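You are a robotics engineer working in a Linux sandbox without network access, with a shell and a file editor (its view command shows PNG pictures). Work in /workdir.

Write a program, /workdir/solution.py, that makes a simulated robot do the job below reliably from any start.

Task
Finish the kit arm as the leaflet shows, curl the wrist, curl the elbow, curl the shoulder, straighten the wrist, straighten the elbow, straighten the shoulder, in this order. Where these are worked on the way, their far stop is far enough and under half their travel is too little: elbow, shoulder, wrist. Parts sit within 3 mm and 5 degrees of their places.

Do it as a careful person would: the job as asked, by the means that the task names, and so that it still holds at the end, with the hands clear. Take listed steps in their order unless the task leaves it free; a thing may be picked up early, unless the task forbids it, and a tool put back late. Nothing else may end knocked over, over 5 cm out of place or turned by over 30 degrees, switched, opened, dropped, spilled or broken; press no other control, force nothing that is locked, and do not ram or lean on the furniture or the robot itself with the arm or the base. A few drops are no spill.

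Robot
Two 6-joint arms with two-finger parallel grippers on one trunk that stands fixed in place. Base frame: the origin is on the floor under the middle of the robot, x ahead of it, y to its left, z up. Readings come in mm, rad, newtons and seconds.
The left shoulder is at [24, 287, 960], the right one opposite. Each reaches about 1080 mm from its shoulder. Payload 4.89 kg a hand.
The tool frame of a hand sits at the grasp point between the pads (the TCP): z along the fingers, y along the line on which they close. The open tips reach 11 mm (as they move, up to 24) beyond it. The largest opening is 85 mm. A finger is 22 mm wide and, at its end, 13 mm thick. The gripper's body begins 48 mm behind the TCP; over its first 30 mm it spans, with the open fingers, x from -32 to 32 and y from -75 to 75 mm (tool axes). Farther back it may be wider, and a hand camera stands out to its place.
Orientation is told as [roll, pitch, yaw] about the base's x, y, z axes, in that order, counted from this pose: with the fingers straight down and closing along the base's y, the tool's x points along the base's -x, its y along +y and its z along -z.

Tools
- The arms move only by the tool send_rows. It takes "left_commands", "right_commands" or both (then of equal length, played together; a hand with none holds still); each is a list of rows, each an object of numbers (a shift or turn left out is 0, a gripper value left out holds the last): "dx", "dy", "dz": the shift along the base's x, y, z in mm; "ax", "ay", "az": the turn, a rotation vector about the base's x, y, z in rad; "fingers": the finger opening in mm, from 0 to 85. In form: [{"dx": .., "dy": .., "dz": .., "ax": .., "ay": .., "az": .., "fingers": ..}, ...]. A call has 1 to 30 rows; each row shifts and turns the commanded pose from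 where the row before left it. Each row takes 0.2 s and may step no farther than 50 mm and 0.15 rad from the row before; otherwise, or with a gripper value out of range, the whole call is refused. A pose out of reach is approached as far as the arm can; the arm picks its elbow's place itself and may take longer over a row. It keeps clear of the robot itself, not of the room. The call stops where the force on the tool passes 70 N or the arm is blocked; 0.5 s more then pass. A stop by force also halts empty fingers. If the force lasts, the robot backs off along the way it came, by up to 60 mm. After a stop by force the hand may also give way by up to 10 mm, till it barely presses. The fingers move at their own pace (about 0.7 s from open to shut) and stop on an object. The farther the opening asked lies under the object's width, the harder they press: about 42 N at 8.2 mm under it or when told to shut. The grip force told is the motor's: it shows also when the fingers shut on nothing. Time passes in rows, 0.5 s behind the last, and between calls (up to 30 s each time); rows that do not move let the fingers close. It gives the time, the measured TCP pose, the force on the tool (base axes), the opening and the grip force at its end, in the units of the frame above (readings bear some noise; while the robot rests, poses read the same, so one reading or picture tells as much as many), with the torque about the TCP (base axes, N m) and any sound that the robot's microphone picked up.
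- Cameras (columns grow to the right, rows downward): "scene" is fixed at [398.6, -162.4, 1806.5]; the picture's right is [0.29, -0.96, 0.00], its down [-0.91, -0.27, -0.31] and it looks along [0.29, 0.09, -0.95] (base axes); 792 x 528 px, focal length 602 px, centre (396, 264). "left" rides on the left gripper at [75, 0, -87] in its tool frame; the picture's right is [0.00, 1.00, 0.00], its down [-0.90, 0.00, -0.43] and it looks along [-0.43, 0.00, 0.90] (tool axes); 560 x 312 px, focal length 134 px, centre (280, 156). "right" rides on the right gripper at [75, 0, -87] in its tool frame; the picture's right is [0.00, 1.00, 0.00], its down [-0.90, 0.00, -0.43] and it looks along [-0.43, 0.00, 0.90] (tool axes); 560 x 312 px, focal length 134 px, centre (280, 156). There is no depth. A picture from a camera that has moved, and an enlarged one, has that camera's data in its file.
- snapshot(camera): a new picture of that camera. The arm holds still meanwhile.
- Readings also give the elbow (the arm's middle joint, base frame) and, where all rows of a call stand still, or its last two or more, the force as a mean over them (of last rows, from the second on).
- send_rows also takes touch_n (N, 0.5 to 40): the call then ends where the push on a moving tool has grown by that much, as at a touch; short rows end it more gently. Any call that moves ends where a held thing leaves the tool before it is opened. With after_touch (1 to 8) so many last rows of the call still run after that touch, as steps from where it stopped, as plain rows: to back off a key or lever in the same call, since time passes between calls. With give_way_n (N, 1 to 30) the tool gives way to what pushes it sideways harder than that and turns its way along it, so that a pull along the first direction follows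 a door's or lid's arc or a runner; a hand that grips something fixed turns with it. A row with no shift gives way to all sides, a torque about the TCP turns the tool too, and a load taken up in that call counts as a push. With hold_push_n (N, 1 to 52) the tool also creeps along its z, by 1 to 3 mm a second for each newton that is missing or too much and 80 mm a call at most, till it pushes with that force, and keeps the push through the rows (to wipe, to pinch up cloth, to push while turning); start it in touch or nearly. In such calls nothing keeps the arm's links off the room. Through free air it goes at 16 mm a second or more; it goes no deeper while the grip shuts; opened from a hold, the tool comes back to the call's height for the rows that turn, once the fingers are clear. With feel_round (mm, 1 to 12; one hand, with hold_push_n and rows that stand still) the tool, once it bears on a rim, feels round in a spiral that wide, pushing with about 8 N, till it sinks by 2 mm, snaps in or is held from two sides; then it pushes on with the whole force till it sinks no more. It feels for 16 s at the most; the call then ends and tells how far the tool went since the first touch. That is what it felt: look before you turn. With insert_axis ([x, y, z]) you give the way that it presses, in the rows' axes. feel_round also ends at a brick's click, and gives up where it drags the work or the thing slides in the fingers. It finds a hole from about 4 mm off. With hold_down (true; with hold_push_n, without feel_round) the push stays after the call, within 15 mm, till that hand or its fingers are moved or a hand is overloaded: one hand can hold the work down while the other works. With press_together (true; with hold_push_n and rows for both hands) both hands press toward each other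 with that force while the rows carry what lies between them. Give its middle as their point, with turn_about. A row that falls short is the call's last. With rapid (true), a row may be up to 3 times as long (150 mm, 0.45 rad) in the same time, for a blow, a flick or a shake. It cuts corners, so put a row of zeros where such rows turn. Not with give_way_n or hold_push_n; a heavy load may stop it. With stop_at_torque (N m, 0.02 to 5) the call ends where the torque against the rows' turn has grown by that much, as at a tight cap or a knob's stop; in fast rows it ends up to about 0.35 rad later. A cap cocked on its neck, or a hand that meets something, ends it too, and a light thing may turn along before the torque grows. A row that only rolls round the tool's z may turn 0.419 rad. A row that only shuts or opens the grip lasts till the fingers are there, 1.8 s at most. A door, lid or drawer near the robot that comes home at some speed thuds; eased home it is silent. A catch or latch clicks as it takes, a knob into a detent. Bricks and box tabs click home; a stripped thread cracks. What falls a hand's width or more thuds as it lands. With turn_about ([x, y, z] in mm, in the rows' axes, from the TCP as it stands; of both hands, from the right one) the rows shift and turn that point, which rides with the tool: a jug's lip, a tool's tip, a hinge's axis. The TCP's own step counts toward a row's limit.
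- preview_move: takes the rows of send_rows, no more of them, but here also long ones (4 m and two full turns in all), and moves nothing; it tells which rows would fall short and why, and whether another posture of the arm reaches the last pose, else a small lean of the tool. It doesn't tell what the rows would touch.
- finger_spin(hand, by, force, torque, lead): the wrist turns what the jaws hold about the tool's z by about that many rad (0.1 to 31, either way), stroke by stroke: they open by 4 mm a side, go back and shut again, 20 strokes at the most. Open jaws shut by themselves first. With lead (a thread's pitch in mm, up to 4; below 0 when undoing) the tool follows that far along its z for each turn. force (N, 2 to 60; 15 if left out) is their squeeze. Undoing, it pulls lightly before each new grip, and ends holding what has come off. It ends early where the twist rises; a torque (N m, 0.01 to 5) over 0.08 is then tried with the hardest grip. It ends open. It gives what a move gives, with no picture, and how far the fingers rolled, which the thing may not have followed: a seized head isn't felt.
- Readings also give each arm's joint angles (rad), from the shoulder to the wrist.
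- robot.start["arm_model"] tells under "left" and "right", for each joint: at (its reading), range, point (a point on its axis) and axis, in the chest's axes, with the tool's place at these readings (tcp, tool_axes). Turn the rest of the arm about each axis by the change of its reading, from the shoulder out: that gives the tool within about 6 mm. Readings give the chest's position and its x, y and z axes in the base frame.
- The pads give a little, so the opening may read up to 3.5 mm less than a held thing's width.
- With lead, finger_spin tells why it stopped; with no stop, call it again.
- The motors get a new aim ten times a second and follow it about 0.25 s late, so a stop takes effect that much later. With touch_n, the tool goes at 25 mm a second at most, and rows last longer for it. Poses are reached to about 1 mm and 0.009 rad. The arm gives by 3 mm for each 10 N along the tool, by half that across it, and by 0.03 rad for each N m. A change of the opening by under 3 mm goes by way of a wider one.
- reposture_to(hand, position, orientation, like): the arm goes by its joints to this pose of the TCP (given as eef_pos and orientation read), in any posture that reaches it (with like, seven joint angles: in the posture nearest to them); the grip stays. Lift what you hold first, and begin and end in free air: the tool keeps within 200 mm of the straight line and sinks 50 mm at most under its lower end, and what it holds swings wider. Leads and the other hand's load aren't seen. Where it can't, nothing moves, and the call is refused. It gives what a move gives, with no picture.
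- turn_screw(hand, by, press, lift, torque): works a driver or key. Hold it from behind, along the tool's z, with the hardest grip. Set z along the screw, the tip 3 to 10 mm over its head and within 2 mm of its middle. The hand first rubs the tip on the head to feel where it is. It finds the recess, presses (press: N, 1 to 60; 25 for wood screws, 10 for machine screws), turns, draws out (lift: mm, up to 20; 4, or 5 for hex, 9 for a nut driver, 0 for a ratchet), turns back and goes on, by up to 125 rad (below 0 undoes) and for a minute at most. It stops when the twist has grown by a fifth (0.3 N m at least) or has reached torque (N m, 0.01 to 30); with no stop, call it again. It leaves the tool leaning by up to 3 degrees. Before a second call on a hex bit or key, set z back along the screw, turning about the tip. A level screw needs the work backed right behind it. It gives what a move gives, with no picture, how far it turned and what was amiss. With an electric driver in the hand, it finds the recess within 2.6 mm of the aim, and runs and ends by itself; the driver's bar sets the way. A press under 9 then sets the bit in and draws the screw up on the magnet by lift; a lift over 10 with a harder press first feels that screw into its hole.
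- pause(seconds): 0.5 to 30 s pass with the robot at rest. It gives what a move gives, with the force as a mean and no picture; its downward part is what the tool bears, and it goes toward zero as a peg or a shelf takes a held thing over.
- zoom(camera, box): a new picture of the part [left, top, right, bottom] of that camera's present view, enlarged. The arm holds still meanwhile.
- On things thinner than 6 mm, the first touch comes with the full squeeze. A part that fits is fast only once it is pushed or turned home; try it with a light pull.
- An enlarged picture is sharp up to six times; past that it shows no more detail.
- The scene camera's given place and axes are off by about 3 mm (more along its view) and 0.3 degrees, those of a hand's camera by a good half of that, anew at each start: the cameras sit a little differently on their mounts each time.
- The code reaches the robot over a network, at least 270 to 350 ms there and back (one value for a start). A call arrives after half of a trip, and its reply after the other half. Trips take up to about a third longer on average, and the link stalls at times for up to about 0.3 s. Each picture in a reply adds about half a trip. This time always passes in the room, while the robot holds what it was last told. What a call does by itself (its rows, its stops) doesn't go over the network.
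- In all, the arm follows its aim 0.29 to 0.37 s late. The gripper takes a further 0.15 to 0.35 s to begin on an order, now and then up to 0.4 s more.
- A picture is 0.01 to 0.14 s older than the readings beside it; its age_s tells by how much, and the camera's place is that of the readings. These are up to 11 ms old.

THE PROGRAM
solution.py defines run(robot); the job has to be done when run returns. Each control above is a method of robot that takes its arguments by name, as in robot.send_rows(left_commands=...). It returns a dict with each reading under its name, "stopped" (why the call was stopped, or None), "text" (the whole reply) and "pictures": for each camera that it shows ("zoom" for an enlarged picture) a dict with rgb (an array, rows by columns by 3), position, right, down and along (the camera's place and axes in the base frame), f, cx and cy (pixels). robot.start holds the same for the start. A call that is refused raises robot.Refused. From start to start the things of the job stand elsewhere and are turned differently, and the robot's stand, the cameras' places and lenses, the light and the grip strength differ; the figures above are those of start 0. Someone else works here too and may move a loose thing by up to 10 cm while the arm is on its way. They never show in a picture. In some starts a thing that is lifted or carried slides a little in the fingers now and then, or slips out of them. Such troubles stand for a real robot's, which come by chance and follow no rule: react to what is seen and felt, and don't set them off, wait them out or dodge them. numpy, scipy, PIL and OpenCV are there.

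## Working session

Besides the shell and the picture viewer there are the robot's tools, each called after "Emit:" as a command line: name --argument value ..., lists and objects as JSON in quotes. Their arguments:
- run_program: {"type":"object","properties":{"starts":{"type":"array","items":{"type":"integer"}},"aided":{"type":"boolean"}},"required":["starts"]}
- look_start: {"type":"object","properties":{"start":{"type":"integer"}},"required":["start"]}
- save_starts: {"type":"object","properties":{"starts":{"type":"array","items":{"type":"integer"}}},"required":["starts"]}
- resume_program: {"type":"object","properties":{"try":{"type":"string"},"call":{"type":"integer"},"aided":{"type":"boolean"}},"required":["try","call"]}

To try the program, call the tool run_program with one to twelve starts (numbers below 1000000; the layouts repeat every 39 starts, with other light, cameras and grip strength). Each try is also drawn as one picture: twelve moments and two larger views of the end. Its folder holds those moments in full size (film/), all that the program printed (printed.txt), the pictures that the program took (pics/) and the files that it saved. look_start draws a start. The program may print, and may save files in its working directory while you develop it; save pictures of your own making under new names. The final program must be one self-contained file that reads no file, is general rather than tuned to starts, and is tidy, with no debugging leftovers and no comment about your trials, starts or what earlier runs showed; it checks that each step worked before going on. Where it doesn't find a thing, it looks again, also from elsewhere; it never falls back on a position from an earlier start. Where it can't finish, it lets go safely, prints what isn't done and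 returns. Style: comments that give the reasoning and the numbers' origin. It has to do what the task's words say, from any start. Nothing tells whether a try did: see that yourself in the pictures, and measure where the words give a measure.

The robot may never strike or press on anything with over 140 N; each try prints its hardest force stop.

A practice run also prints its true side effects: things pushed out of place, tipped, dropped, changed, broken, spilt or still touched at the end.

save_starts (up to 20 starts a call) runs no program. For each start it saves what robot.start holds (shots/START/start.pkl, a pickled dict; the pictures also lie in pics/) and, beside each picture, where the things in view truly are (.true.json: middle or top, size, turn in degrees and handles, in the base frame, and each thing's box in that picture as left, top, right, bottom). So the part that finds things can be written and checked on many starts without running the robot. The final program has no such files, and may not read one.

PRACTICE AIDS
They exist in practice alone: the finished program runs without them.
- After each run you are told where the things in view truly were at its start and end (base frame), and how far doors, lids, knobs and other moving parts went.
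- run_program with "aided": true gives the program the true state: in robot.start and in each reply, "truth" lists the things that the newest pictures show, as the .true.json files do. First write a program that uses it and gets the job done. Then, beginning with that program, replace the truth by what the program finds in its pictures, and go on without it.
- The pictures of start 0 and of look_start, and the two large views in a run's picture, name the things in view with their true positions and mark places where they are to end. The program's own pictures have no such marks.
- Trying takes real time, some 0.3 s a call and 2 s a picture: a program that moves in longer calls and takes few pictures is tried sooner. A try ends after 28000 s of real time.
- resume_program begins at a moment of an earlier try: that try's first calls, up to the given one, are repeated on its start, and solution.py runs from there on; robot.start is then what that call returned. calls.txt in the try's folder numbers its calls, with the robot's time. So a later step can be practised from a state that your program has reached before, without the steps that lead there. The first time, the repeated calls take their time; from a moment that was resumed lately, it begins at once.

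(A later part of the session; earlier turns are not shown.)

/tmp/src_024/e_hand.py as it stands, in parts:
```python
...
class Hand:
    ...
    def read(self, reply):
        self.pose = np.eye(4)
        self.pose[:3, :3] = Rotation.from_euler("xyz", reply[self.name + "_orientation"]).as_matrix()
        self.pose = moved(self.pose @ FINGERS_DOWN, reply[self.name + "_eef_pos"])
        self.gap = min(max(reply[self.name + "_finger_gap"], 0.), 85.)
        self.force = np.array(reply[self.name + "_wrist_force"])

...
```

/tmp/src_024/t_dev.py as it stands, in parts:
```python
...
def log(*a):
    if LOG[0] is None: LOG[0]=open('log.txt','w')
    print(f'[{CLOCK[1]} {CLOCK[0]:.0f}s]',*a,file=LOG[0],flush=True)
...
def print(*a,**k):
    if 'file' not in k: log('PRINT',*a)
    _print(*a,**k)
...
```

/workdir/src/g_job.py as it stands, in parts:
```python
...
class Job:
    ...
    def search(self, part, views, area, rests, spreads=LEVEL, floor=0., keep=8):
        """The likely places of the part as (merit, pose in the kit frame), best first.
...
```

```bash
cd /workdir; cat src/b_shapes.py; cat src/e_hand.py
```

```text
# ---------------------------------------------------------------- shapes

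def rect(x, y, length, width, z):
    return [(x + a * length / 2, y + b * width / 2, z) for a, b in ((-1, -1), (1, -1), (1, 1), (-1, 1))]


def block(x, y, length, width, low, high):
    return rect(x, y, length, width, low) + rect(x, y, length, width, high)


def circle(radius, corners):
    return [(radius * math.cos(a), radius * math.sin(a)) for a in np.arange(corners) * 2 * math.pi / corners]


def drum(x, y, radius, low, high, corners=20):
    return [(x + a, y + b, z) for a, b in circle(radius, corners) for z in (low, high)]


def walls(x, y, length, width, thick, low, high):
    return [solid for s in (-1, 1) for solid in (
        block(x + s * (length - thick) / 2, y, thick, width, low, high),
        block(x, y + s * (width - thick) / 2, length, thick, low, high))]


def cheeks(inner, outer, *ends):
    """The two side plates of a link; each end is a disc (height, radius) about the x axis."""
    return [[(s * x, a, z + b) for z, radius in ends for a, b in circle(radius, 20) for x in (inner, outer)]
            for s in (-1, 1)]


def pillow(length, width, height, radius):
    """A block with all its edges rounded."""
    ball = np.array([v for v in itertools.product((0, .42, 1), repeat=3) if max(v) == 1])
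    core = np.array([length, width, height]) / 2 - radius
    corner = core + radius * ball / norm(ball, axis=1)[:, None]
    return np.vstack([corner * signs for signs in itertools.product((-1, 1), repeat=3)]) + [0, 0, height / 2]


def outward(mark):
    """The way that a flat mark faces; its corners are listed anticlockwise."""
    out = np.cross(mark[1] - mark[0], mark[2] - mark[1])
    return out / norm(out)


class Shape:
    """Convex solids and flat marks on them, with points sampled along all their edges."""

    def __init__(self, solids, marks=(), spacing=1.):
        self.solids = [np.array(solid, float) for solid in solids]
        self.marks = [np.array(mark, float) for mark in marks]
        self.planes = []
        edges = []
        for corners in self.solids:
            hull = ConvexHull(corners)
            self.planes.append(np.unique(hull.equations.round(5), axis=0))
            for face, k in itertools.product(range(len(hull.simplices)), range(3)):
                other = hull.neighbors[face, k]
                sides = hull.equations[[face, other], :3]
                if face < other and sides[0] @ sides[1] < .9999:
                    edges.append((*corners[np.delete(hull.simplices[face], k)], sides))
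        for corners in self.marks:
            edges += [(a, b, np.array([outward(corners)] * 2)) for a, b in zip(corners, np.roll(corners, -1, 0))]
        samples = []
        for a, b, sides in edges:
            length = norm(b - a)
            count = max(1, round(length / spacing))
            samples += [(a + (b - a) * (k + .5) / count, (b - a) / length, sides, length / count / spacing)
                        for k in range(count)]
        self.points, self.tangents, self.sides, self.weights = map(np.array, zip(*samples))
        # An edge that bends by under 35 degrees belongs to a round face and shows only as an outline.
        bend = (self.sides[:, 0] * self.sides[:, 1]).sum(1)
        self.sharp = (bend < math.cos(35 * DEG)) | (bend > .99995)
        # The box around the shape reaches down to the origin: pins too thin to draw stand there.
        corners = np.vstack(self.solids)
        self.low, self.high = corners.min(0).clip(None, [np.inf, np.inf, 0]), corners.max(0)
        self.middle, self.size = (self.low + self.high) / 2, self.high - self.low
        self.bounds = np.array([(solid.min(0), solid.max(0)) for solid in self.solids])
        self.box = np.array(list(itertools.product(*np.linspace(self.low, self.high, 4).T)))

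    def hides(self, eye, points):
        """Which of the points lie behind a solid, seen from the eye (all in the shape's frame)."""
        hidden = np.zeros(len(points), bool)
        for planes in self.planes:
            out = points @ planes[:, :3].T + planes[:, 3] + .15       # a point on a face is outside
            rate = (eye - points) @ planes[:, :3].T + 1e-9
            cross = -out / rate
            hidden |= np.where(rate < 0, cross, 0).max(1) < np.where(rate > 0, cross, 1).min(1).clip(None, 1)
        return hidden

    def distance(self, points, radii):
        """How far each ball is from the shape (below 0: in it); beyond 25 mm, from the box around it."""
        def from_box(low, high, points):
            out = np.maximum(np.maximum(low - points, points - high), 0)
            return np.sqrt(np.einsum("...i,...i", out, out))

        gaps = from_box(self.low, self.high, points) - radii
        close = gaps < 25
        if close.any():
            points, radii = points[close], radii[close]
            each = from_box(self.bounds[:, None, 0], self.bounds[:, None, 1], points) - radii
            for k in np.flatnonzero(each.min(1) < 25):
                beyond = (self.planes[k][:, :3] @ points.T + self.planes[k][:, 3:]).max(0)
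                each[k] = np.where(beyond < 0, beyond - radii, np.maximum(each[k], beyond - radii))
            gaps[close] = each.min(0)
        return gaps

    def edges_seen(self, eye):
        """Which samples show as an edge from the eye (in the shape's frame)."""
        sight = eye - self.points
        facing = (self.sides * sight[:, None]).sum(2) / norm(sight, axis=1)[:, None]
        seen = np.where(self.sharp, facing.max(1) > .1, facing.prod(1) < 0)
        seen[seen] = ~self.hides(eye, self.points[seen])
        return seen


class Thing:
    """A shape at a pose, told in the frame of its parent: another thing, a hand, or the base (None)."""

    def __init__(self, shape, pose, parent=None, screened=True):
        self.shape, self.pose, self.parent = shape, pose, parent
        self.known = True
        self.screened = screened                     # whether the fingers may hide it
        self.doubt = 0.                              # mm of room that the fingers leave it beyond the usual

    def world(self, view=None):
        return self.pose if self.parent is None else self.parent.world(view) @ self.pose

    def attach(self, parent):
        self.pose, self.parent = inv(parent.world()) @ self.world(), parent

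    def corners(self):
        return carry(self.world(), self.shape.box)

    def root(self):
        return self.parent.root() if self.parent else self

    def rides_on(self, other):
        return self is other or isinstance(self.parent, Thing) and self.parent.rides_on(other)


# The kit's sizes were measured in close pictures taken from many sides.
# Kit frame: origin on the table under the arm, x along the joints' axes and away from the
# table's front edge, y toward the end of the plate that carries the tray.
PLATE = Shape(
    [block(0, 45, 159.7, 229.8, 0, 6.5), block(-35, 105, 53.6, 71.7, 6.5, 9.6)]      # plate, white board
    + [block(-35 + s * 18, 105, 4.5, 43.5, 9.6, 18.1) for s in (-1, 1)]               # its two sockets
    + walls(40, 105, 44.1, 75.1, 3, 6.5, 15.1)                                        # battery tray
    + [drum(0, 0, 50, 6.5, 10.2, 48), drum(0, 0, 42.9, 10.2, 55.4, 48), block(0, 0, 33, 19, 55.4, 95)],
    [rect(-35, 139, 24, 4, 9.7)], spacing=1.5)                                        # yellow mark
# Each link has its origin on its own pivot and stands upright along z.
UPPER_ARM = Shape(cheeks(18.5, 22, (0, 17), (59, 12))
                  + [block(0, 0, 37, 25, 27, 56), block(0, 0, 23.4, 17.3, 56, 94)], spacing=1.5)
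FOREARM = Shape(cheeks(13, 16, (0, 11), (44, 9))
                + [block(0, 0, 26, 16, 20, 53), block(0, 0, 14, 11.5, 53, 76.5)], spacing=1.5)
CUP = Shape(cheeks(8.4, 11, (0, 6.9), (8, 6.9)) + [block(0, 0, 22.3, 29.7, 12.6, 17.5)]
            + walls(0, 0, 19.1, 29.8, 3, 17.5, 26.9), spacing=.7)
# Each loose part has its origin under its middle, x along its length and z up as it is mounted.
BATTERY = Shape([pillow(68, 37, 19, 5.3)], [rect(s * 20, 0, 6.1, 27.15, 19.2) for s in (-1, 1)])
BOARD = Shape([block(0, 0, 59.7, 45.8, 8.5, 10.1)]
              + [solid for s in (-1, 1) for solid in (
                  block(6, s * 6.35, 31.8, 4.6, 10.1, 18.7),                          # sockets
                  drum(-20.1, s * 11, 3.9, 10.1, 18),                                 # capacitors
                  block(0, s * 18, 40.6, 2.5, 6, 8.5))],                              # pin strips
              [rect(-27.9, 0, 3.4, 24.1, 10.6)])                                      # yellow strip
RECEIVER = Shape([block(0, 0, 36, 16, 8.5, 10.1), block(0, 0, 17.7, 9.9, 10.1, 15.1)]
                 + [solid for s in (-1, 1) for solid in (
                     block(s * 14.1, 0, 4, 6, 10.1, 11.1),                            # chips
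                     block(0, s * 6.35, 30.5, 2.5, 6, 8.5))],                         # pin strips
                 [rect(0, 0, 17.7, 9.9, 15.1)], spacing=.7)                           # bright lid
SERVO = Shape([pillow(23, 12.25, 26, 1), drum(0, 0, 2.5, 26, 32)],
              [[(s * x, -s * 6.2, z) for x, z, _ in rect(0, 17.6, 16.2, 9.2, 0)] for s in (-1, 1)], spacing=.7)
CLAW = Shape([block(0, 0, 30.2, 19.1, 0, 13.9), block(0, 0, 34.3, 19.2, 13.9, 23)]
             + [solid for s in (-1, 1) for solid in (
                 rect(s * 11.6, 0, 8.9, 11.8, 23) + rect(s * 9.1, 0, 4.2, 8.2, 52),
                 block(s * 6.9, 0, 1, 7, 40.3, 51.6))], spacing=.7)

# What the hands keep off, in the kit frame and with some 10 mm to spare: the table, the wall behind
# it, the leaflet that leans back in front of that wall, and the tall work at the next place.
FURNITURE = Shape([block(55, 450, 570, 1520, -700, 0), block(520, 0, 400, 3000, -700, 1500),
                   rect(215, 0, 220, 520, 0) + rect(255, 0, 140, 520, 275), block(55, 800, 570, 760, 0, 330)],
                  spacing=500)
NEIGHBOURS = Shape([block(55, 345, 570, 150, 0, 42)], spacing=500)                    # its small parts
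# The robot's trunk and the feet of its arms, in the base frame and with 30 mm to spare.
TRUNK = Shape([block(-50, 0, 500, 1100, 0, 880)] + [drum(60, y, 100, 880, 1040, 12) for y in (-420, 420)], spacing=500)


class Robot:
    """The robot's controls, and a count of the catches that hold: one more for a snap, one less for a pop."""

    def __init__(self, controls):
        self.controls, self.start, self.catches = controls, controls.start, 0

    def call(self, control, **arguments):
        try:
            reply = getattr(self.controls, control)(**arguments)
        except self.controls.Refused as refusal:
            raise Trouble(f"{control} was refused: {refusal}") from refusal
        heard = " ".join(re.findall("heard:.*", reply["text"]))
        self.catches += heard.count("snap") - heard.count("pop")
        return reply


class Hand:
    """One arm: what it last read, what it was last told, and what it holds."""

    def __init__(self, robot, name):
        self.robot, self.name, self.side = robot, name, 1 if name == "left" else -1
        self.read(robot.start)
        self.aim = self.pose            # rows add up on the commanded pose, not on the measured one
        self.camera = Camera(robot, name, self)
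        self.kit_pose = None            # as this hand measures it; the two hands differ by up to 3 mm
        self.load, self.opening = None, 85.          # the part it holds, and the gap that lets it go
        self.park = parking_place(self.side, robot.start["pictures"]["scene"])
        self.other_park = parking_place(-self.side, robot.start["pictures"]["scene"])

    def world(self, view=None):
        return view.tool if view else self.pose

    def read(self, reply):
        self.pose = np.eye(4)
        self.pose[:3, :3] = Rotation.from_euler("xyz", reply[self.name + "_orientation"]).as_matrix()
        self.pose = moved(self.pose @ FINGERS_DOWN, reply[self.name + "_eef_pos"])
        self.gap = min(max(reply[self.name + "_finger_gap"], 0.), 85.)
        self.force = np.array(reply[self.name + "_wrist_force"])

    def send(self, poses, fingers=None, **options):
        """One row to each of the poses. Returns why the robot stopped early, or None."""
        for first in range(0, len(poses), 30):
            stretch = [self.aim, *poses[first:first + 30]]
            rows = [dict(zip(("dx", "dy", "dz", "ax", "ay", "az"), map(float, np.concatenate(step_between(a, b)))))
                    for a, b in zip(stretch, stretch[1:])]
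            if fingers is not None:
                rows[0]["fingers"] = float(fingers)
            reply = self.robot.call("send_rows", **{self.name + "_commands": rows}, **options)
            self.read(reply)
            self.aim = stretch[-1]
            if reply["stopped"]:
                self.aim = self.pose
                return reply["stopped"]
        return None

    def follow(self, poses, **options):
        """Like send, for a move that should meet nothing."""
        stopped = self.send(poses, **options)
        self.aim = self.pose            # long moves end a little off, and that would add up
        if stopped:
            raise Trouble(f"the {self.name} hand was stopped: {stopped}")
        if not near(self.pose, poses[-1], 12, .08):
            raise Trouble(f"the {self.name} hand fell short of its aim")

    def go(self, goal, stride=20., **options):
        self.follow(line(self.aim, goal, stride), **options)

    def set_fingers(self, gap):
        self.send([self.aim] * 3, fingers=min(gap, 85))

    def holds(self):
        """Whether anything is left between the fingers once they have had time to shut."""
        self.set_fingers(0)
        return self.gap > 4

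    def settle(self, goal):
        """The arm comes to rest up to 3 mm and 0.01 rad from its aim; this aims off by as much.

        Each move brings a new error of some 0.5 mm, so it is no use to ask for less.
        """
        for _ in range(5):
            way, spin = step_between(self.pose, goal)
            if abs(way).max() < .6 and norm(spin) < .008:
                break
            aim = turn(*spin * (norm(spin) > .004)) @ self.aim
            aim[:3, 3] = self.aim[:3, 3] + .7 * way
            self.go(aim)
```

```bash
cd /workdir; cat dev/lg.sh; dev/lg.sh 024_start28 all | grep -v 'search\|free_hand' | grep -n -i -A40 'insert.*claw' | head -90; cat src/t_dev.py
```

```text
#!/bin/bash
# lg.sh RUNGLOB [all]
for d in /workdir/runs/$1*; do echo "== $d"; if [ -n "$2" ]; then cut -c1-260 $d/log.txt; else grep -v '^\[[0-9 s]*\]     \.' $d/log.txt | cut -c1-300; fi; done


# ======== development wrapper (not part of the final program)
import pickle, time, sys, traceback, io
LOG=[None]; TRUTH={}; CLOCK=[0,0]; NOV=[0]; JOB=[None]; LAST={}
NAMES={'battery':'green battery pack','servo board':'black servo board','receiver':'red receiver stick','claw servo':'purple claw servo','claw':'white claw'}
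def log(*a):
    if LOG[0] is None: LOG[0]=open('log.txt','w')
    print(f'[{CLOCK[1]} {CLOCK[0]:.0f}s]',*a,file=LOG[0],flush=True)
def fmt(T): return ' '.join(f'{v:.1f}' for v in T[:3,3])+' | '+' '.join(f'{v:.1f}' for v in Rotation.from_matrix(T[:3,:3]).as_rotvec(degrees=True))
def versus(p):
    t=TRUTH.get(NAMES.get(getattr(p,'name','')))
    if not t: return ''
    W=p.world(); m=carry(W,p.shape.middle); y=math.degrees(math.atan2(W[1,0],W[0,0]))
    return f"err {np.round(m-t['centre'],1)} yaw {((y-t['yaw']+90)%180-90):.1f} tilt {math.degrees(math.acos(np.clip(W[2,2],-1,1))):.0f}/{t.get('tilt')}"
def overlay(view,things,tag):
    im=(255*(view.rgb/255.)**.7).astype(np.uint8); k=840/im.shape[1]; im=cv2.resize(im,None,fx=k,fy=k,interpolation=cv2.INTER_CUBIC)
    for t in things:
        e=Edges(t,view,list(things),.4)
        if not e.count: continue
        for q,o,w in zip(view.project(e.points)[0],e.offsets,e.trust):
            x,y=(q*k).astype(int); im[y:y+2,x:x+2]=(0,255,0) if abs(o)<max(1,.3*e.scale) and w>.2 else (255,0,0) if w>.2 else (0,0,255)
    cv2.putText(im,f'{NOV[0]} {tag}',(5,20),0,.6,(255,255,0),2)
    cv2.imwrite(f'ov_{NOV[0]:03d}.jpg',im[...,::-1]); NOV[0]+=1
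class Spy:
    def __init__(s,r): s.r=r; s.start=r.start; s.Refused=r.Refused
    def __getattr__(s,n):
        def call(**k):
            r=getattr(s.r,n)(**k); CLOCK[1]+=1; CLOCK[0]=r.get('t',CLOCK[0])
            for t in r.get('truth',[]): TRUTH[t['name']]=t
            if n=='send_rows':
                h='left' if 'left_commands' in k else 'right'; rows=k[h+'_commands']
                extra=[l for l in r['text'].split('\n') if not l.startswith(('t:','left_','right_','chest','left joints','right joints','truth'))]
                log('    .',h[0],len(rows),{a:b for a,b in k.items() if 'commands' not in a} or '',rows[0].get('fingers',''),r[h+'_eef_pos'],'F',r[h+'_wrist_force'],'T',r[h+'_ft_torque'],'gap',r[h+'_finger_gap'],r[h+'_grip_force'],r['stopped'] or '',' '.join(extra)[:200])
            return r
        return call
SHAPES={k:v for k,v in list(globals().items()) if isinstance(v,Shape)}
class Pk(pickle.Pickler):
    def persistent_id(s,o):
        if isinstance(o,Shape):
            for k,v in SHAPES.items():
                if v is o: return k
        if isinstance(o,type) and globals().get(o.__name__) is o and o.__module__==Thing.__module__: return o.__name__
        if isinstance(o,(Spy,Robot)): return 'robot'
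        if isinstance(o,list) and len(o)>500: return 'list'
        if isinstance(o,dict) and 'cx' in o: return 'lens'
        if isinstance(o,np.ndarray) and o.dtype==np.float32 and o.ndim==3: return 'smooth'
def snap(tag,*objs):
    try:
        with open(f'snap_{CLOCK[1]:03d}_{tag}.pkl','wb') as f: Pk(f).dump(objs)
    except Exception as e: log('snap failed',repr(e)[:100])
_look=Camera.look
def look(s,*a):
    v=_look(s,*a); LAST['views']=LAST.get('views',[])+[v]; return v
Camera.look=look
_fit=fit
def fit(things,views,free,others=(),reach=2.):
    r=_fit(things,views,free,others,reach); LAST['share']=r; LAST['things']=things; return r
_ev=evidence
def evidence(*a):
    LAST['ev']=_ev(*a); return LAST['ev']
_col=coloured
def coloured(*a):
    r=_col(*a); LAST['col']=r[0]; return r
_search=Job.search
def search(s,part,views,area,rests,*a,**k):
    t=time.time(); r=_search(s,part,views,area,rests,*a,**k)
    if k.get('keep')!=2: log('  search',part.name,f'{time.time()-t:.1f}s',[(round(float(m),2),*carry(s.kit.pose@p,part.shape.middle).round().astype(int).tolist(),round(float(p[2,2]),1)) for m,p in r[:4]],'true',TRUTH.get(NAMES[part.name],{}).get('centre'))
    return r
Job.search=search
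def wrap(name,after,draw=False):
    f=getattr(Job,name)
    def g(s,*a,**k):
        LAST['views']=[]; t=time.process_time(); mine=LAST['views']; r=err=None; n0=NOV[0]; before=[(x,x.pose,x.parent) for x in [s.kit,s.hand.camera,*s.links,*s.parts]]
        try:
            r=f(s,*a,**k); return r
        except Exception as e:
            err=e; raise
        finally:
            try:
                if draw and LAST['views']:
                    things=s.seen()+[p for p in [s.hand.load,*a] if isinstance(p,Part) and p not in s.seen()]
                    things=list(dict.fromkeys(things+[t for t in LAST.get('things',[]) if not t.screened]))
                    for v in LAST['views'][-6:]: overlay(v,things,name+' '+' '.join(getattr(x,'name','') for x in a if hasattr(x,'name')))
                    snap(name,LAST['views'],things,s.kit,s.hand,before,s.parts,s.links,a,dict(TRUTH),getattr(s,'backdrop',None) if name in('locate','changed_areas') else None)
                    LAST['views']=[]
                log(name,*[x.name for x in a if hasattr(x,'name')],'->',f'FAIL {err!r}' if err else '',after(s,r,*a) if not(err and not draw) else '',f'share {LAST.get("share",0):.2f} ov{n0}-{NOV[0]-1}' if draw else '',f'cpu {time.process_time()-t:.0f}')
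            except Exception: log(traceback.format_exc())
    setattr(Job,name,g)
def kit_text(s,*a):
    t=TRUTH.get('shoulder'); return f"kit {fmt(s.kit.pose)} true {t and t['pivot']} cam {np.round(s.hand.camera.pose[:3,3],1)}"
def plan_text(s,r,part):
    part,r=r[0],r[1:]; g=r[0]; tl=[round(math.degrees(math.acos(np.clip(-(T@g.pose)[2,2],-1,1)))) for T in (part.world(),r[1])]
    hold=(inv(g.pose)@shift(z=part.grip_height))[:3,3]
    return f"{part.name} {g.hand.name} w{g.width:.0f}/{g.opening:.0f} t{tl} h{tip_reach(g.width)-hold[2]:.1f}/{hold[0]:.0f}{' REGRIP' if r[2] is None else ''}"
def angles(s,*a): return 'angles '+' '.join(f"{l.angle/DEG:.1f}/{TRUTH.get(l.name,{}).get('now')}" for l in s.links)
wrap('find_kit',kit_text,True); wrap('survey',kit_text,True)
wrap('take_stock',lambda s,r:'; '.join(f'{p.name} {p.known} {versus(p)}' for p in s.parts),True)
wrap('changed_areas',lambda s,r:str([carry(s.kit.pose,[*np.mean(a,1),0])[:2].round().tolist() for _,a in r]),True)
def ins_text(s,r,p,*a):
    q=copy.copy(p); q.pose,q.parent=r[1],s.kit
    return f'w {r[0]/norm(p.shape.size):.1f} {versus(q)}'
wrap('inspect',ins_text,True); wrap('locate',lambda s,r,p:versus(p),True)
wrap('confirm',lambda s,r,p:f'{r} {versus(p)}',True); wrap('plan',plan_text)
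wrap('push_home',lambda s,r,p:f'catches {s.robot.catches}'); wrap('check_parts',lambda s,r:str(r))
wrap('pick_up',lambda s,r,p,g:LAST.update(held=p.pose) or f'gap {s.hand.gap}')
wrap('measure_load',lambda s,r,*a:f"moved {fmt(inv(LAST['held'])@s.hand.load.pose)} {versus(s.hand.load)} {angles(s)} kit {fmt(s.kit.pose)}",True)
wrap('lower_in',lambda s,r,p,seat:f'{r} at {fmt(inv(seat)@p.world())} catches {s.robot.catches}')
wrap('check_seat',lambda s,r,p,c:f'{r} at {fmt(inv(min(p.seats,key=lambda q:norm(q-p.pose)))@p.pose)} {versus(p)} ev {LAST.get("ev",0):.2f}',True)
wrap('measure_arm',angles,True); wrap('swing',angles); wrap('free_hand',lambda *a:''); wrap('set_down',lambda *a:'')
_pb=plan_bend
def plan_bend(hands,link,goal,things):
    r=_pb(hands,link,goal,things)
    if r: log(f"  bend plan {link.name} {r[0].hand.name} w{r[0].width:.0f} to {r[1]/DEG:.0f} z={np.round(r[0].pose[:3,2],2)}")
    return r
_print=print
def print(*a,**k):
    if 'file' not in k: log('PRINT',*a)
    _print(*a,**k)
import random
DROPS=[0.]; RND=random.Random()
_send=Hand.send
def send(s,poses,fingers=None,**o):
    names=[f.name for f in traceback.extract_stack()]
    if s.load and fingers is None and 'travel' in names and 'free_hand' not in names and len(poses)>3 and getattr(s.load,'drops',0)<1 and RND.random()<DROPS[0]:
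        s.load.drops=getattr(s.load,'drops',0)+1
        k=RND.randrange(1,min(len(poses),26)); log('TEST DROP',s.load.name,k,len(poses),poses[k][:3,3].round())
        st=[s.aim,*poses[:k+3]]
        rows=[dict(zip(("dx","dy","dz","ax","ay","az"),map(float,np.concatenate(step_between(a,b))))) for a,b in zip(st,st[1:])]
        rows[k]['fingers']=float(min(85,s.gap+8))
        s.read(s.robot.call('send_rows',**{s.name+'_commands':rows})); s.aim=st[-1]
        _send(s,[s.aim]*3,0); return 'test drop'
    return _send(s,poses,fingers,**o)
Hand.send=send
_run=run
def run(robot):
    for t in robot.start.get('truth',[]): TRUTH[t['name']]=t
    t=time.time(); RND.seed(repr(robot.start['left_wrist_force'])+repr(robot.start['left_eef_pos'])+str(globals().get('SEED')))
    try: _run(Spy(robot))
    except Exception: log(traceback.format_exc()); raise
    finally: log(f'real {time.time()-t:.0f} cpu {time.process_time():.0f}')
```

```bash
cd /workdir; cat dev/ml1.py; cat dev/ins2.py; ls runs | tail -30 | tr '\n' ' '
```

```text
ARGS=__import__('sys').argv[1:]; __name__='x'
exec(open('/workdir/dev/ins2.py').read())
def state(o):
    j=job(o)
    for x,p,par in o[4]: x.pose,x.parent=p,par
    return j
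def true_seat(j,part,t):
    sh=t['shoulder']; K=shift(*sh['pivot'][:2],742)@turn(z=math.atan2(sh['axis'][1],sh['axis'][0]))
    T=K@shift(z=85)@turn(x=t['shoulder']['now']*DEG)@shift(z=85)@turn(x=t['elbow']['now']*DEG)@shift(z=70)@turn(x=t['wrist']['now']*DEG)@shift(z=17.5)
    return (T if part.rank==3 else T@shift(z=17.5))[:3,3],K
def errors(j,part,t):
    s,K=true_seat(j,part,t); R=K[:3,:3]
    es=((part.host.world()@part.seats[0])[:3,3]-s)@R; ep=(carry(part.world(),part.shape.middle)-t[NAMES[part.name]]['centre'])@R
    return es,ep
def samples():
    for f in sorted(glob.glob('/workdir/runs/0[12]*/snap_*_measure_load.pkl')):
        if int(f[14:17])<19: continue
        o=load(f)
        if o[7][0].rank>2: yield f,o
if ARGS==['a']:
  for f,o in samples():
    j=job(o); part=o[7][0]; es,ep=errors(j,part,o[8]); tx=(inv(j.kit.pose)@j.hand.pose)[:3,0]
    print(f[14:-17],part.name[-5:],j.hand.name[0],tx.round(1),'seat',es.round(1),'part',ep.round(1),'rel',(ep-es).round(1),[o[8][n]['now'] for n in('shoulder','elbow','wrist')],[round(l.angle/DEG,1) for l in j.links])
if ARGS==['b']:
  R={}
  for f in sorted(glob.glob('/workdir/runs/0[12]*/snap_*_measure_load.pkl')):
    if int(f[14:17])<19: continue
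    o=load(f); part=o[7][0]; t=o[8]
    if t['wrist']['now']>2: continue
    j=job(o); H=j.hand.pose[:3,:3]; K=true_seat(j,j.parts[3],t)[1]
    def ev():
        ep=carry(part.world(),part.shape.middle)-t[NAMES[part.name]]['centre']
        if part.rank>2: s=true_seat(j,part,t)[0]
        else: s=(K@(part.seats[0] if part.rank<2 else j.parts[1].seats[0]@part.seats[0]))[:3,3]
        es=(part.host.world()@part.seats[0])[:3,3]-s
        x=H[:,0]*[1,1,0]; x/=norm(x); M=np.array([x,np.cross([0,0,1],x),[0,0,1]])
        return np.r_[M@ep,M@es,M@(ep-es)]
    a=ev(); j=state(o); b=ev()
    wide=abs((inv(part.world())@j.hand.pose)[0,1])>.7
    R.setdefault((part.name,bool(wide)),[]).append(np.r_[b,a])
  for k,v in sorted(R.items()):
    v=np.array(v); print(k,len(v))
    for n,w in (('before',v[:,:9]),('after ',v[:,9:])): print('   ',n,' | '.join(nm+' '+' '.join(f'{m:5.2f}±{s:.2f}' for m,s in zip(w[:,c:c+3].mean(0),w[:,c:c+3].std(0))) for nm,c in (('part',0),('seat',3),('rel',6))))
def trial(variants,want):
  R={}
  for f in sorted(glob.glob('/workdir/runs/0[12]*/snap_*_measure_load.pkl')):
    if int(f[14:17])<19: continue
    o=load(f); part=o[7][0]; t=o[8]
    if t['wrist']['now']>2 or part.rank not in want: continue
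    j=job(o); H=j.hand.pose[:3,:3]; j.hand.load=part
    for name,prep in variants.items():
        j=state(o); j.hand.camera.look=lambda *a:o[0][-1]
        if getattr(j.hand,'kit_pose',None) is not None: j.kit.pose=j.hand.kit_pose
        for l in j.links: l.angle=0.
        prep(j,part)
        try: j.measure_load(part)
        except Trouble: print('trouble',f,name); continue
        ep=carry(part.world(),part.shape.middle)-t[NAMES[part.name]]['centre']; es=(part.host.world()@part.seats[0])[:3,3]-true_seat(j,part,t)[0]
        x=H[:,0]*[1,1,0]; x/=norm(x); M=np.array([x,np.cross([0,0,1],x),[0,0,1]])
        R.setdefault((part.name,name),[]).append(np.r_[M@ep,M@es,M@(ep-es)])
  for k,w in R.items():
    w=np.array(w); print(k,len(w),' | '.join(nm+' '+' '.join(f'{m:5.2f}±{s:.2f}' for m,s in zip(w[:,c:c+3].mean(0),w[:,c:c+3].std(0))) for nm,c in (('part',0),('seat',3),('rel',6))),'x range',w[:,6].min().round(1),w[:,6].max().round(1))
def spreads(a,k=.6):
    def prep(j,part): j.freedom=lambda host:{j.kit:(k,k,0,0,0,.15),**{l:(0,0,0,a,0,0) for l in j.links if host.rides_on(l)}}
    return prep
if ARGS[0]=='c': trial({f'{a}/{k}':spreads(a,k) for a,k in ((1.5,.6),(.3,.6),(.1,.6),(0,.6),(.1,.2))},[int(ARGS[1])])
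# stage 1: cache the scan guesses of both views
exec(open('/workdir/dev/snap.py').read())
class J(Job):
    def __init__(s): pass
def job(o):
    views,things,kit,hand,before,parts,links,args,truth=o[:9]
    j=J(); j.kit,j.parts,j.links,j.hand=kit,parts,links,hand
    j.room=[Thing(FURNITURE,np.eye(4),kit),Thing(NEIGHBOURS,np.eye(4),kit)]
    for p,sh in zip(parts,(BATTERY,BOARD,RECEIVER,SERVO,CLAW)): p.shape=sh
    return j
NAMES={'battery':'green battery pack','servo board':'black servo board','receiver':'red receiver stick','claw servo':'purple claw servo','claw':'white claw'}
def cases():
    rows=pickle.load(open('/tmp/ins_rows.pkl','rb')); out=[]; seen={}
    for r in rows:
        if r[2]!=2: continue
        o=Un(open(r[0],'rb')).load(); key=(r[0].split('/')[3],r[1],tuple((np.array(o[7][1])/15).round()))
        seen[key]=seen.get(key,0)+1
        if seen[key]<=(2 if r[3]<40 else 1): out.append(r)
    return out
if __name__=='__main__':
    k=int(sys.argv[1]); rows=cases(); print(len(rows),sum(r[3]<40 for r in rows),flush=True)
    os.makedirs('/tmp/ins',exist_ok=True)
    for r in rows[k::2]:
        o=load(r[0]); j=job(o); part,place=o[7][:2]; floor=o[7][2] if len(o[7])>2 else 0.; part.known=False
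        g=[]; t=time.time()
        for vi,view in enumerate(o[0]):
            for ri,rest in enumerate(part.rests(30)):
                for n,(score,pose) in enumerate(scan([view],j.kit.pose@shift(z=floor),around(place,20),part.shape,[rest],part.colour,j.seen(part))[:3]):
                    g.append((vi,ri,n,score,pose))
        pickle.dump((r,g),open('/tmp/ins/'+r[0][14:-12].replace('/','_')+'.pkl','wb'))
    print('t',time.time()-t)
021_start136 022_start156 022_start159 022_start163 022_start166 022_start167 022_start168 022_start170 022_start171 022_start172 022_start174 023_start195 023_start196 023_start199 023_start201 023_start202 023_start203 023_start204 023_start208 023_start211 023_start213 024_start20 024_start21 024_start22 024_start23 024_start24 024_start25 024_start26 024_start27 024_start28 
```

```bash
cd /workdir; dev/lg.sh 024_start28 all | grep -v 'search\|free_hand' | grep -A45 'pick_up claw ->' | cut -c1-220 | head -70
```

```text
[124 256s] pick_up claw ->  gap 19.1  cpu 0
[125 261s]     . l 17   [607.2, -40.7, 1074.4] F [-0.4, -0.1, 0.1] T [-0.02, 0.02, -0.02] gap 19.1 36.4  
[126 261s] measure_load claw ->  moved -0.3 -0.0 0.2 | 0.0 0.7 -0.0 err [-0.7 -0.5 -1. ] yaw 0.2 tilt 0/0 angles 0.1/0.0 -1.0/0.0 -0.5/0.6 kit 606.0 -41.7 741.6 | -0.0 -0.0 -44.8 share 0.50 ov28-28 cpu 0
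[127 264s]     . l 3   [607.6, -41.5, 1063.8] F [-0.4, -1.0, 0.2] T [0.04, -0.01, -0.02] gap 19.1 36.9  
[128 265s]     . l 1   [608.0, -39.2, 1063.6] F [0.4, -0.6, 0.0] T [-0.01, 0.02, -0.01] gap 19.1 36.9  
[129 266s]     . l 1   [608.1, -40.2, 1064.2] F [-0.1, -0.2, -0.5] T [0.03, -0.04, 0.0] gap 19.1 36.5  
[130 267s]     . l 2   [608.0, -40.0, 1061.9] F [-1.1, 0.7, -0.1] T [0.03, -0.03, -0.01] gap 19.1 36.7  
[131 269s]     . l 2   [607.8, -40.1, 1058.4] F [1.3, -0.7, -0.3] T [-0.02, 0.0, 0.0] gap 19.1 36.6  
[132 270s]     . l 2   [607.5, -40.9, 1055.2] F [0.2, -0.9, 0.6] T [0.03, 0.05, -0.01] gap 19.1 36.6  
[133 271s]     . l 2   [608.1, -39.9, 1052.4] F [0.7, 0.4, 0.8] T [-0.01, 0.0, -0.01] gap 19.1 36.6  
[134 273s]     . l 2   [607.8, -40.2, 1052.0] F [-0.9, -0.1, 6.1] T [-0.06, 0.1, 0.01] gap 19.1 36.7  
[135 274s]     . l 2   [607.5, -40.9, 1051.3] F [-1.2, -0.8, 8.8] T [-0.06, 0.13, 0.02] gap 19.1 36.3  
[136 275s]     . l 2   [607.0, -41.5, 1050.8] F [-4.5, -1.8, 16.0] T [-0.08, 0.31, 0.03] gap 19.1 36.8  
[137 277s]     . l 1   [607.2, -40.9, 1051.2] F [-0.3, -1.1, 2.7] T [-0.03, 0.04, 0.01] gap 19.1 36.5  
[137 277s] lower_in claw ->  False at 1.1 0.3 5.2 | 0.2 -0.2 -0.0 catches 3  cpu 0
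[138 278s]     . l 5   [609.0, -38.7, 1076.1] F [0.0, -1.2, 0.2] T [0.03, 0.03, 0.0] gap 19.1 37.0  
[139 278s] measure_load claw ->  moved -0.3 -0.0 0.2 | 0.0 0.7 -0.2 err [-0.9 -0.5 -1.3] yaw 0.0 tilt 1/2 angles 0.2/0.0 -0.6/0.0 -0.2/5.8 kit 606.2 -41.9 741.6 | -0.0 -0.0 -44.8 share 0.48 ov29-29 cpu 0
[140 281s]     . l 3   [606.6, -41.7, 1064.2] F [-0.4, 0.9, 0.9] T [0.0, -0.02, -0.02] gap 19.1 36.8  
[141 282s]     . l 2   [606.9, -41.4, 1061.3] F [-0.6, 0.6, -1.1] T [-0.01, 0.0, -0.02] gap 19.1 37.0  
[142 284s]     . l 2   [606.7, -41.5, 1057.9] F [-1.2, 0.1, -0.4] T [-0.01, 0.0, 0.01] gap 19.1 36.7  
[143 285s]     . l 2   [606.5, -41.2, 1054.9] F [-0.3, 0.0, -0.1] T [0.0, -0.05, -0.04] gap 19.1 36.6  
[144 286s]     . l 2   [606.4, -41.6, 1052.4] F [0.4, -0.2, -0.7] T [0.01, 0.0, -0.02] gap 19.1 36.8  
[145 288s]     . l 2   [606.1, -41.5, 1051.3] F [0.1, 0.7, 3.5] T [-0.02, 0.08, -0.02] gap 19.1 36.5  
[146 289s]     . l 2   [606.4, -41.8, 1051.0] F [-2.5, -1.1, 10.6] T [-0.03, 0.24, 0.0] gap 19.1 36.7  
[147 290s]     . l 2   [606.3, -41.9, 1050.8] F [-2.5, -1.5, 12.6] T [-0.05, 0.22, 0.03] gap 19.1 37.2  
[148 292s]     . l 2   [605.7, -42.7, 1050.1] F [-3.1, -2.9, 18.0] T [-0.2, 0.25, 0.03] gap 19.1 36.9  
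[149 293s]     . l 1   [606.2, -41.7, 1050.7] F [0.5, -2.2, 6.4] T [-0.14, 0.03, 0.0] gap 19.1 36.5  
[149 293s] lower_in claw ->  False at 1.0 -0.1 4.7 | 0.1 -0.5 -0.1 catches 3  cpu 0
[150 295s]     . l 5   [607.6, -40.6, 1075.3] F [0.8, 0.1, 0.2] T [0.0, 0.02, 0.0] gap 19.1 36.3  
[151 295s] measure_load claw ->  moved -0.4 -0.0 0.3 | 0.0 0.7 -0.2 err [-1.2 -0.3 -1. ] yaw -0.0 tilt 1/1 angles -0.2/0.0 0.1/0.0 0.9/9.4 kit 606.1 -42.2 741.6 | -0.0 -0.0 -44.8 share 0.50 ov30-30 cpu 0
[152 297s]     . l 3   [606.6, -42.1, 1064.3] F [0.4, -0.1, 0.2] T [0.0, 0.02, -0.02] gap 19.1 36.3  
[153 298s]     . l 2   [605.4, -41.7, 1060.8] F [-0.3, 0.8, -0.6] T [0.01, -0.02, 0.0] gap 19.1 37.3  
[154 300s]     . l 2   [606.1, -42.2, 1058.9] F [0.8, 0.3, -0.2] T [0.03, 0.03, -0.03] gap 19.1 37.1  
[155 301s]     . l 2   [605.8, -43.0, 1055.6] F [-0.2, -1.0, 0.5] T [0.04, 0.02, 0.0] gap 19.1 36.7  
[156 302s]     . l 2   [604.8, -42.8, 1052.7] F [-0.2, 0.4, -0.6] T [-0.01, 0.02, -0.05] gap 19.1 37.0  
[157 304s]     . l 2   [605.2, -42.3, 1050.9] F [-0.4, 0.1, 4.0] T [-0.01, 0.04, 0.03] gap 19.1 36.8  
[158 305s]     . l 2   [604.9, -42.5, 1050.5] F [-2.1, -2.4, 7.7] T [-0.11, 0.1, 0.01] gap 19.1 36.7  
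[159 306s]     . l 2   [604.8, -43.4, 1050.2] F [-2.4, -0.9, 11.1] T [-0.06, 0.21, 0.0] gap 19.1 36.7  
[160 308s]     . l 2   [604.4, -43.9, 1049.7] F [-4.4, -3.5, 17.6] T [-0.14, 0.32, 0.01] gap 19.1 37.1  
[161 309s]     . l 1   [604.7, -42.9, 1050.3] F [-1.0, -2.0, 6.0] T [-0.09, 0.09, 0.0] gap 19.1 36.8  
[161 309s] lower_in claw ->  True at 0.6 -0.4 4.4 | 0.4 -0.2 0.2 catches 3  cpu 0
[162 311s]     . l 3  31.2 [604.5, -42.8, 1050.7] F [-0.3, 0.2, 0.5] T [0.02, 0.01, -0.01] gap 30.8 0.1  heard: thud
[163 313s]     . l 4   [604.0, -43.4, 1103.0] F [-0.4, 0.0, -0.2] T [0.01, 0.06, 0.01] gap 30.8 0.1  
[164 313s] check_seat claw left ->  False at 1.1 0.4 -0.1 | 1.3 -1.3 1.2 err [-185.6  -13.1  283.5] yaw -4.7 tilt 1/90 ev 0.50 share 0.22 ov31-31 cpu 0
[164 313s] PRINT the claw does not sit in its place
[165 317s]     . l 4 {'touch_n': 15}  [605.3, -42.2, 1156.5] F [-0.6, -0.6, -0.5] T [0.0, 0.0, 0.0] gap 30.8 0.2  
```

```bash
cd /workdir; for r in 019 020 021 022 023 024; do for d in runs/${r}_*; do grep -h 'lower_in claw' $d/log.txt | sed "s|^|$(basename $d) |" | awk '{print}' | cut -c1-140; done; done | awk '{ if ($0 ~ /False/ || $0 !~ /True at [-0-9.]* [-0-9.]* (-|0)/) print }'; echo; cat runs/02*/log.txt runs/019*/log.txt | grep -c 'lower_in claw'
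```

```text
020_start95 [235 659s] lower_in claw ->  False at 0.6 0.6 5.4 | 0.1 0.0 0.4 catches 3  cpu 0
020_start95 [246 675s] lower_in claw ->  False at 1.0 0.3 5.1 | 0.2 -0.2 -0.0 catches 3  cpu 0
020_start95 [258 692s] lower_in claw ->  False at -0.3 -0.1 4.9 | 0.2 -0.2 -0.1 catches 3  cpu 0
020_start95 [269 707s] lower_in claw ->  True at 2.7 0.4 4.3 | 0.5 -0.3 -0.1 catches 3  cpu 0
024_start28 [137 277s] lower_in claw ->  False at 1.1 0.3 5.2 | 0.2 -0.2 -0.0 catches 3  cpu 0
024_start28 [149 293s] lower_in claw ->  False at 1.0 -0.1 4.7 | 0.1 -0.5 -0.1 catches 3  cpu 0
024_start28 [161 309s] lower_in claw ->  True at 0.6 -0.4 4.4 | 0.4 -0.2 0.2 catches 3  cpu 0

104
```

```bash
cd /workdir; cat > dev/prof.py <<'E'
import glob,re,sys,numpy as np
name=sys.argv[1]
rows=[]
for f in sorted(glob.glob('/workdir/runs/0[12]*/log.txt')):
    if int(f[14:17])<19: continue
    L=open(f).read().split('\n')
    for i,l in enumerate(L):
        m=re.search(r'lower_in '+name+r' ->  (\w+) at ([-\d.]+) ([-\d.]+) ([-\d.]+) .*catches (\d)',l)
        if not m: continue
        k=i-1; S=[]
        while '    . ' in L[k]:
            q=re.search(r'\. [lr] (\d+) .*?\[([^\]]*)\] F \[([^\]]*)\] T \[([^\]]*)\](.*)',L[k]); 
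            S.append((int(q[1]),*[np.array(eval(q[j])) for j in (2,3,4)],'snap' in q[5])); k-=1
        S=S[::-1]; z0=S[-1][1][2]-float(m[4])
        txt=' '.join(f"{s[1][2]-z0:.1f}:{s[2][2]:.0f}{'*' if s[4] else ''}" for s in S if s[1][2]-z0<11)
        hi=max([s[2][2] for s in S if s[1][2]-z0>3.5 and not s[4]]+[0])
        rows.append((hi,f[14:-8],m[1],m[2],m[3],txt))
rows.sort(reverse=True)
print(len(rows))
for r in rows[:int(sys.argv[2])]: print(*r)
E
python dev/prof.py claw 24; python dev/prof.py 'claw servo' 20
```

```text
54
18.0 024_start28 False 1.0 -0.1 8.9:-0 6.4:-1 5.3:4 5.0:11 4.8:13 4.1:18 4.7:6
17.6 024_start28 True 0.6 -0.4 9.7:0 6.8:-1 5.0:4 4.6:8 4.3:11 3.8:18 4.4:6
16.0 024_start28 False 1.1 0.3 9.2:1 6.4:1 6.0:6 5.3:9 4.8:16 5.2:3
15.8 020_start95 False 0.6 0.6 9.4:0 6.6:1 6.2:6 5.4:9 5.0:16 5.4:3
14.9 020_start95 False 1.0 0.3 8.9:-1 6.2:-0 5.6:6 5.2:9 4.8:15 5.1:5
14.8 020_start95 False -0.3 -0.1 8.9:-1 5.8:-0 5.5:4 4.7:10 4.5:15 4.9:3
14.4 020_start95 True 2.7 0.4 9.2:-0 5.5:-0 5.0:4 4.4:8 4.0:14 4.3:4
6.9 023_start203 True 1.5 -0.1 8.8:-0 6.5:2 5.9:7 -0.5:2*
6.5 022_start159 True 1.2 -0.1 8.4:-0 6.5:2 5.9:6 0.0:3*
6.5 019_start50 True 0.7 0.3 9.2:1 6.8:2 6.3:6 1.2:0 -0.1:4*
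5.7 020_start90 True 0.7 0.4 8.1:1 6.0:1 4.9:6 -0.3:2*
5.6 024_start27 True 1.1 0.4 9.0:0 6.2:1 5.4:6 0.5:3 -0.6:5*
5.5 020_start85 True 1.4 0.1 8.0:0 6.3:2 5.6:6 0.5:1 -0.5:4*
5.4 023_start208 True 1.3 -0.3 9.0:0 6.6:1 5.5:5 0.4:2*
5.4 022_start167 True -0.5 -0.2 9.1:-0 6.9:3 6.3:5 1.2:2 0.3:4*
5.4 021_start126 True 0.7 0.4 9.7:0 6.1:1 5.3:5 0.6:-0 -0.6:7* -0.6:2
5.3 020_start52 True 1.2 -0.9 8.5:1 5.9:1 5.4:5 0.4:2 -0.6:6* -0.6:2
5.0 020_start95 True 0.6 -0.0 9.4:1 6.2:-0 5.2:5 0.7:1 -0.3:5*
5.0 020_start44 True 0.9 -0.0 9.0:-0 6.1:1 5.6:5 1.5:2 -0.6:4*
4.8 020_start81 True 1.8 -0.1 9.0:-0 6.6:1 5.6:5 0.5:1 -0.3:4*
4.4 023_start201 True 0.7 0.5 8.9:-1 6.3:1 5.8:4 1.2:2 0.1:6* 0.1:4
4.4 019_start48 True 1.3 0.1 8.8:0 6.7:-1 5.0:4 0.7:1 -0.6:5*
3.3 020_start53 True 1.4 0.1 9.4:0 7.0:1 5.9:3 3.3:1 -0.2:5*
3.0 022_start172 True -0.1 0.1 10.4:-0 7.1:0 6.0:3 1.1:0 -0.2:5*
50
8.7 022_start163 True -1.1 -0.8 7.8:2 7.6:7 7.3:9 0.2:2 -0.7:5*
5.9 020_start81 True 0.0 0.1 10.9:-0 7.7:-0 7.4:6 1.6:-1 0.5:3 -0.5:8* -0.5:5
5.1 022_start174 True 0.9 -0.2 8.6:1 7.1:5 1.2:-1 -0.1:3 -0.9:8* -0.8:2
5.0 024_start26 True 0.4 -0.3 10.7:1 8.3:2 7.7:5 2.6:1 0.6:3 -0.3:7* -0.3:4
4.7 022_start172 True 0.3 1.0 10.4:-0 8.1:1 7.5:5 2.3:0 0.5:3 -0.4:6* -0.4:4
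4.7 021_start122 True 0.6 0.3 8.2:-1 7.0:5 2.4:0 0.1:1 -1.1:4*
3.6 020_start52 True 0.8 -0.9 8.5:-1 6.7:4 2.5:-1 -0.2:1 -1.4:5*
3.0 019_start55 True -0.1 -0.7 9.5:-1 7.8:3 2.4:-0 0.6:3 0.1:6*
2.8 022_start170 True 0.0 0.4 8.4:0 7.3:3 2.0:-1 0.1:3 -0.9:6*
2.4 024_start24 True 0.2 -0.0 8.2:-0 7.3:2 1.3:-0 0.0:3 -0.9:7* -0.8:3
2.4 022_start168 True 0.3 0.2 8.3:0 6.8:2 2.1:0 0.0:2 -1.1:6*
2.4 020_start80 True 1.1 0.5 8.7:-1 7.3:2 3.4:-1 0.9:1 -0.8:6*
1.7 021_start130 True 0.9 -0.0 8.6:-1 7.0:2 2.9:0 0.5:-0 -1.2:5*
1.5 023_start201 True 0.2 0.2 10.1:0 8.2:1 5.1:2 2.5:-0 0.3:2 -0.5:7* -0.5:3
1.2 024_start25 True 0.6 0.1 10.1:0 7.3:1 3.7:-1 1.6:1 -0.2:2 -1.2:5*
1.2 020_start90 True -0.2 0.1 8.2:-1 4.7:-0 1.7:-0 -0.3:0 -1.3:5*
1.1 019_start48 True -0.1 0.3 7.6:-1 4.3:-0 2.2:-1 0.3:2 -0.6:6* -0.6:2
1.0 024_start20 True -0.2 0.2 10.8:-0 8.4:1 4.8:-0 2.0:1 -0.3:3*
0.9 023_start213 True -0.0 -0.0 8.2:-1 5.7:-0 2.3:0 0.6:2 -0.4:6* -0.4:5
0.9 022_start167 True -0.1 0.1 10.7:-0 7.5:1 3.9:0 1.7:1 0.7:2 -0.4:7* -0.4:4
```

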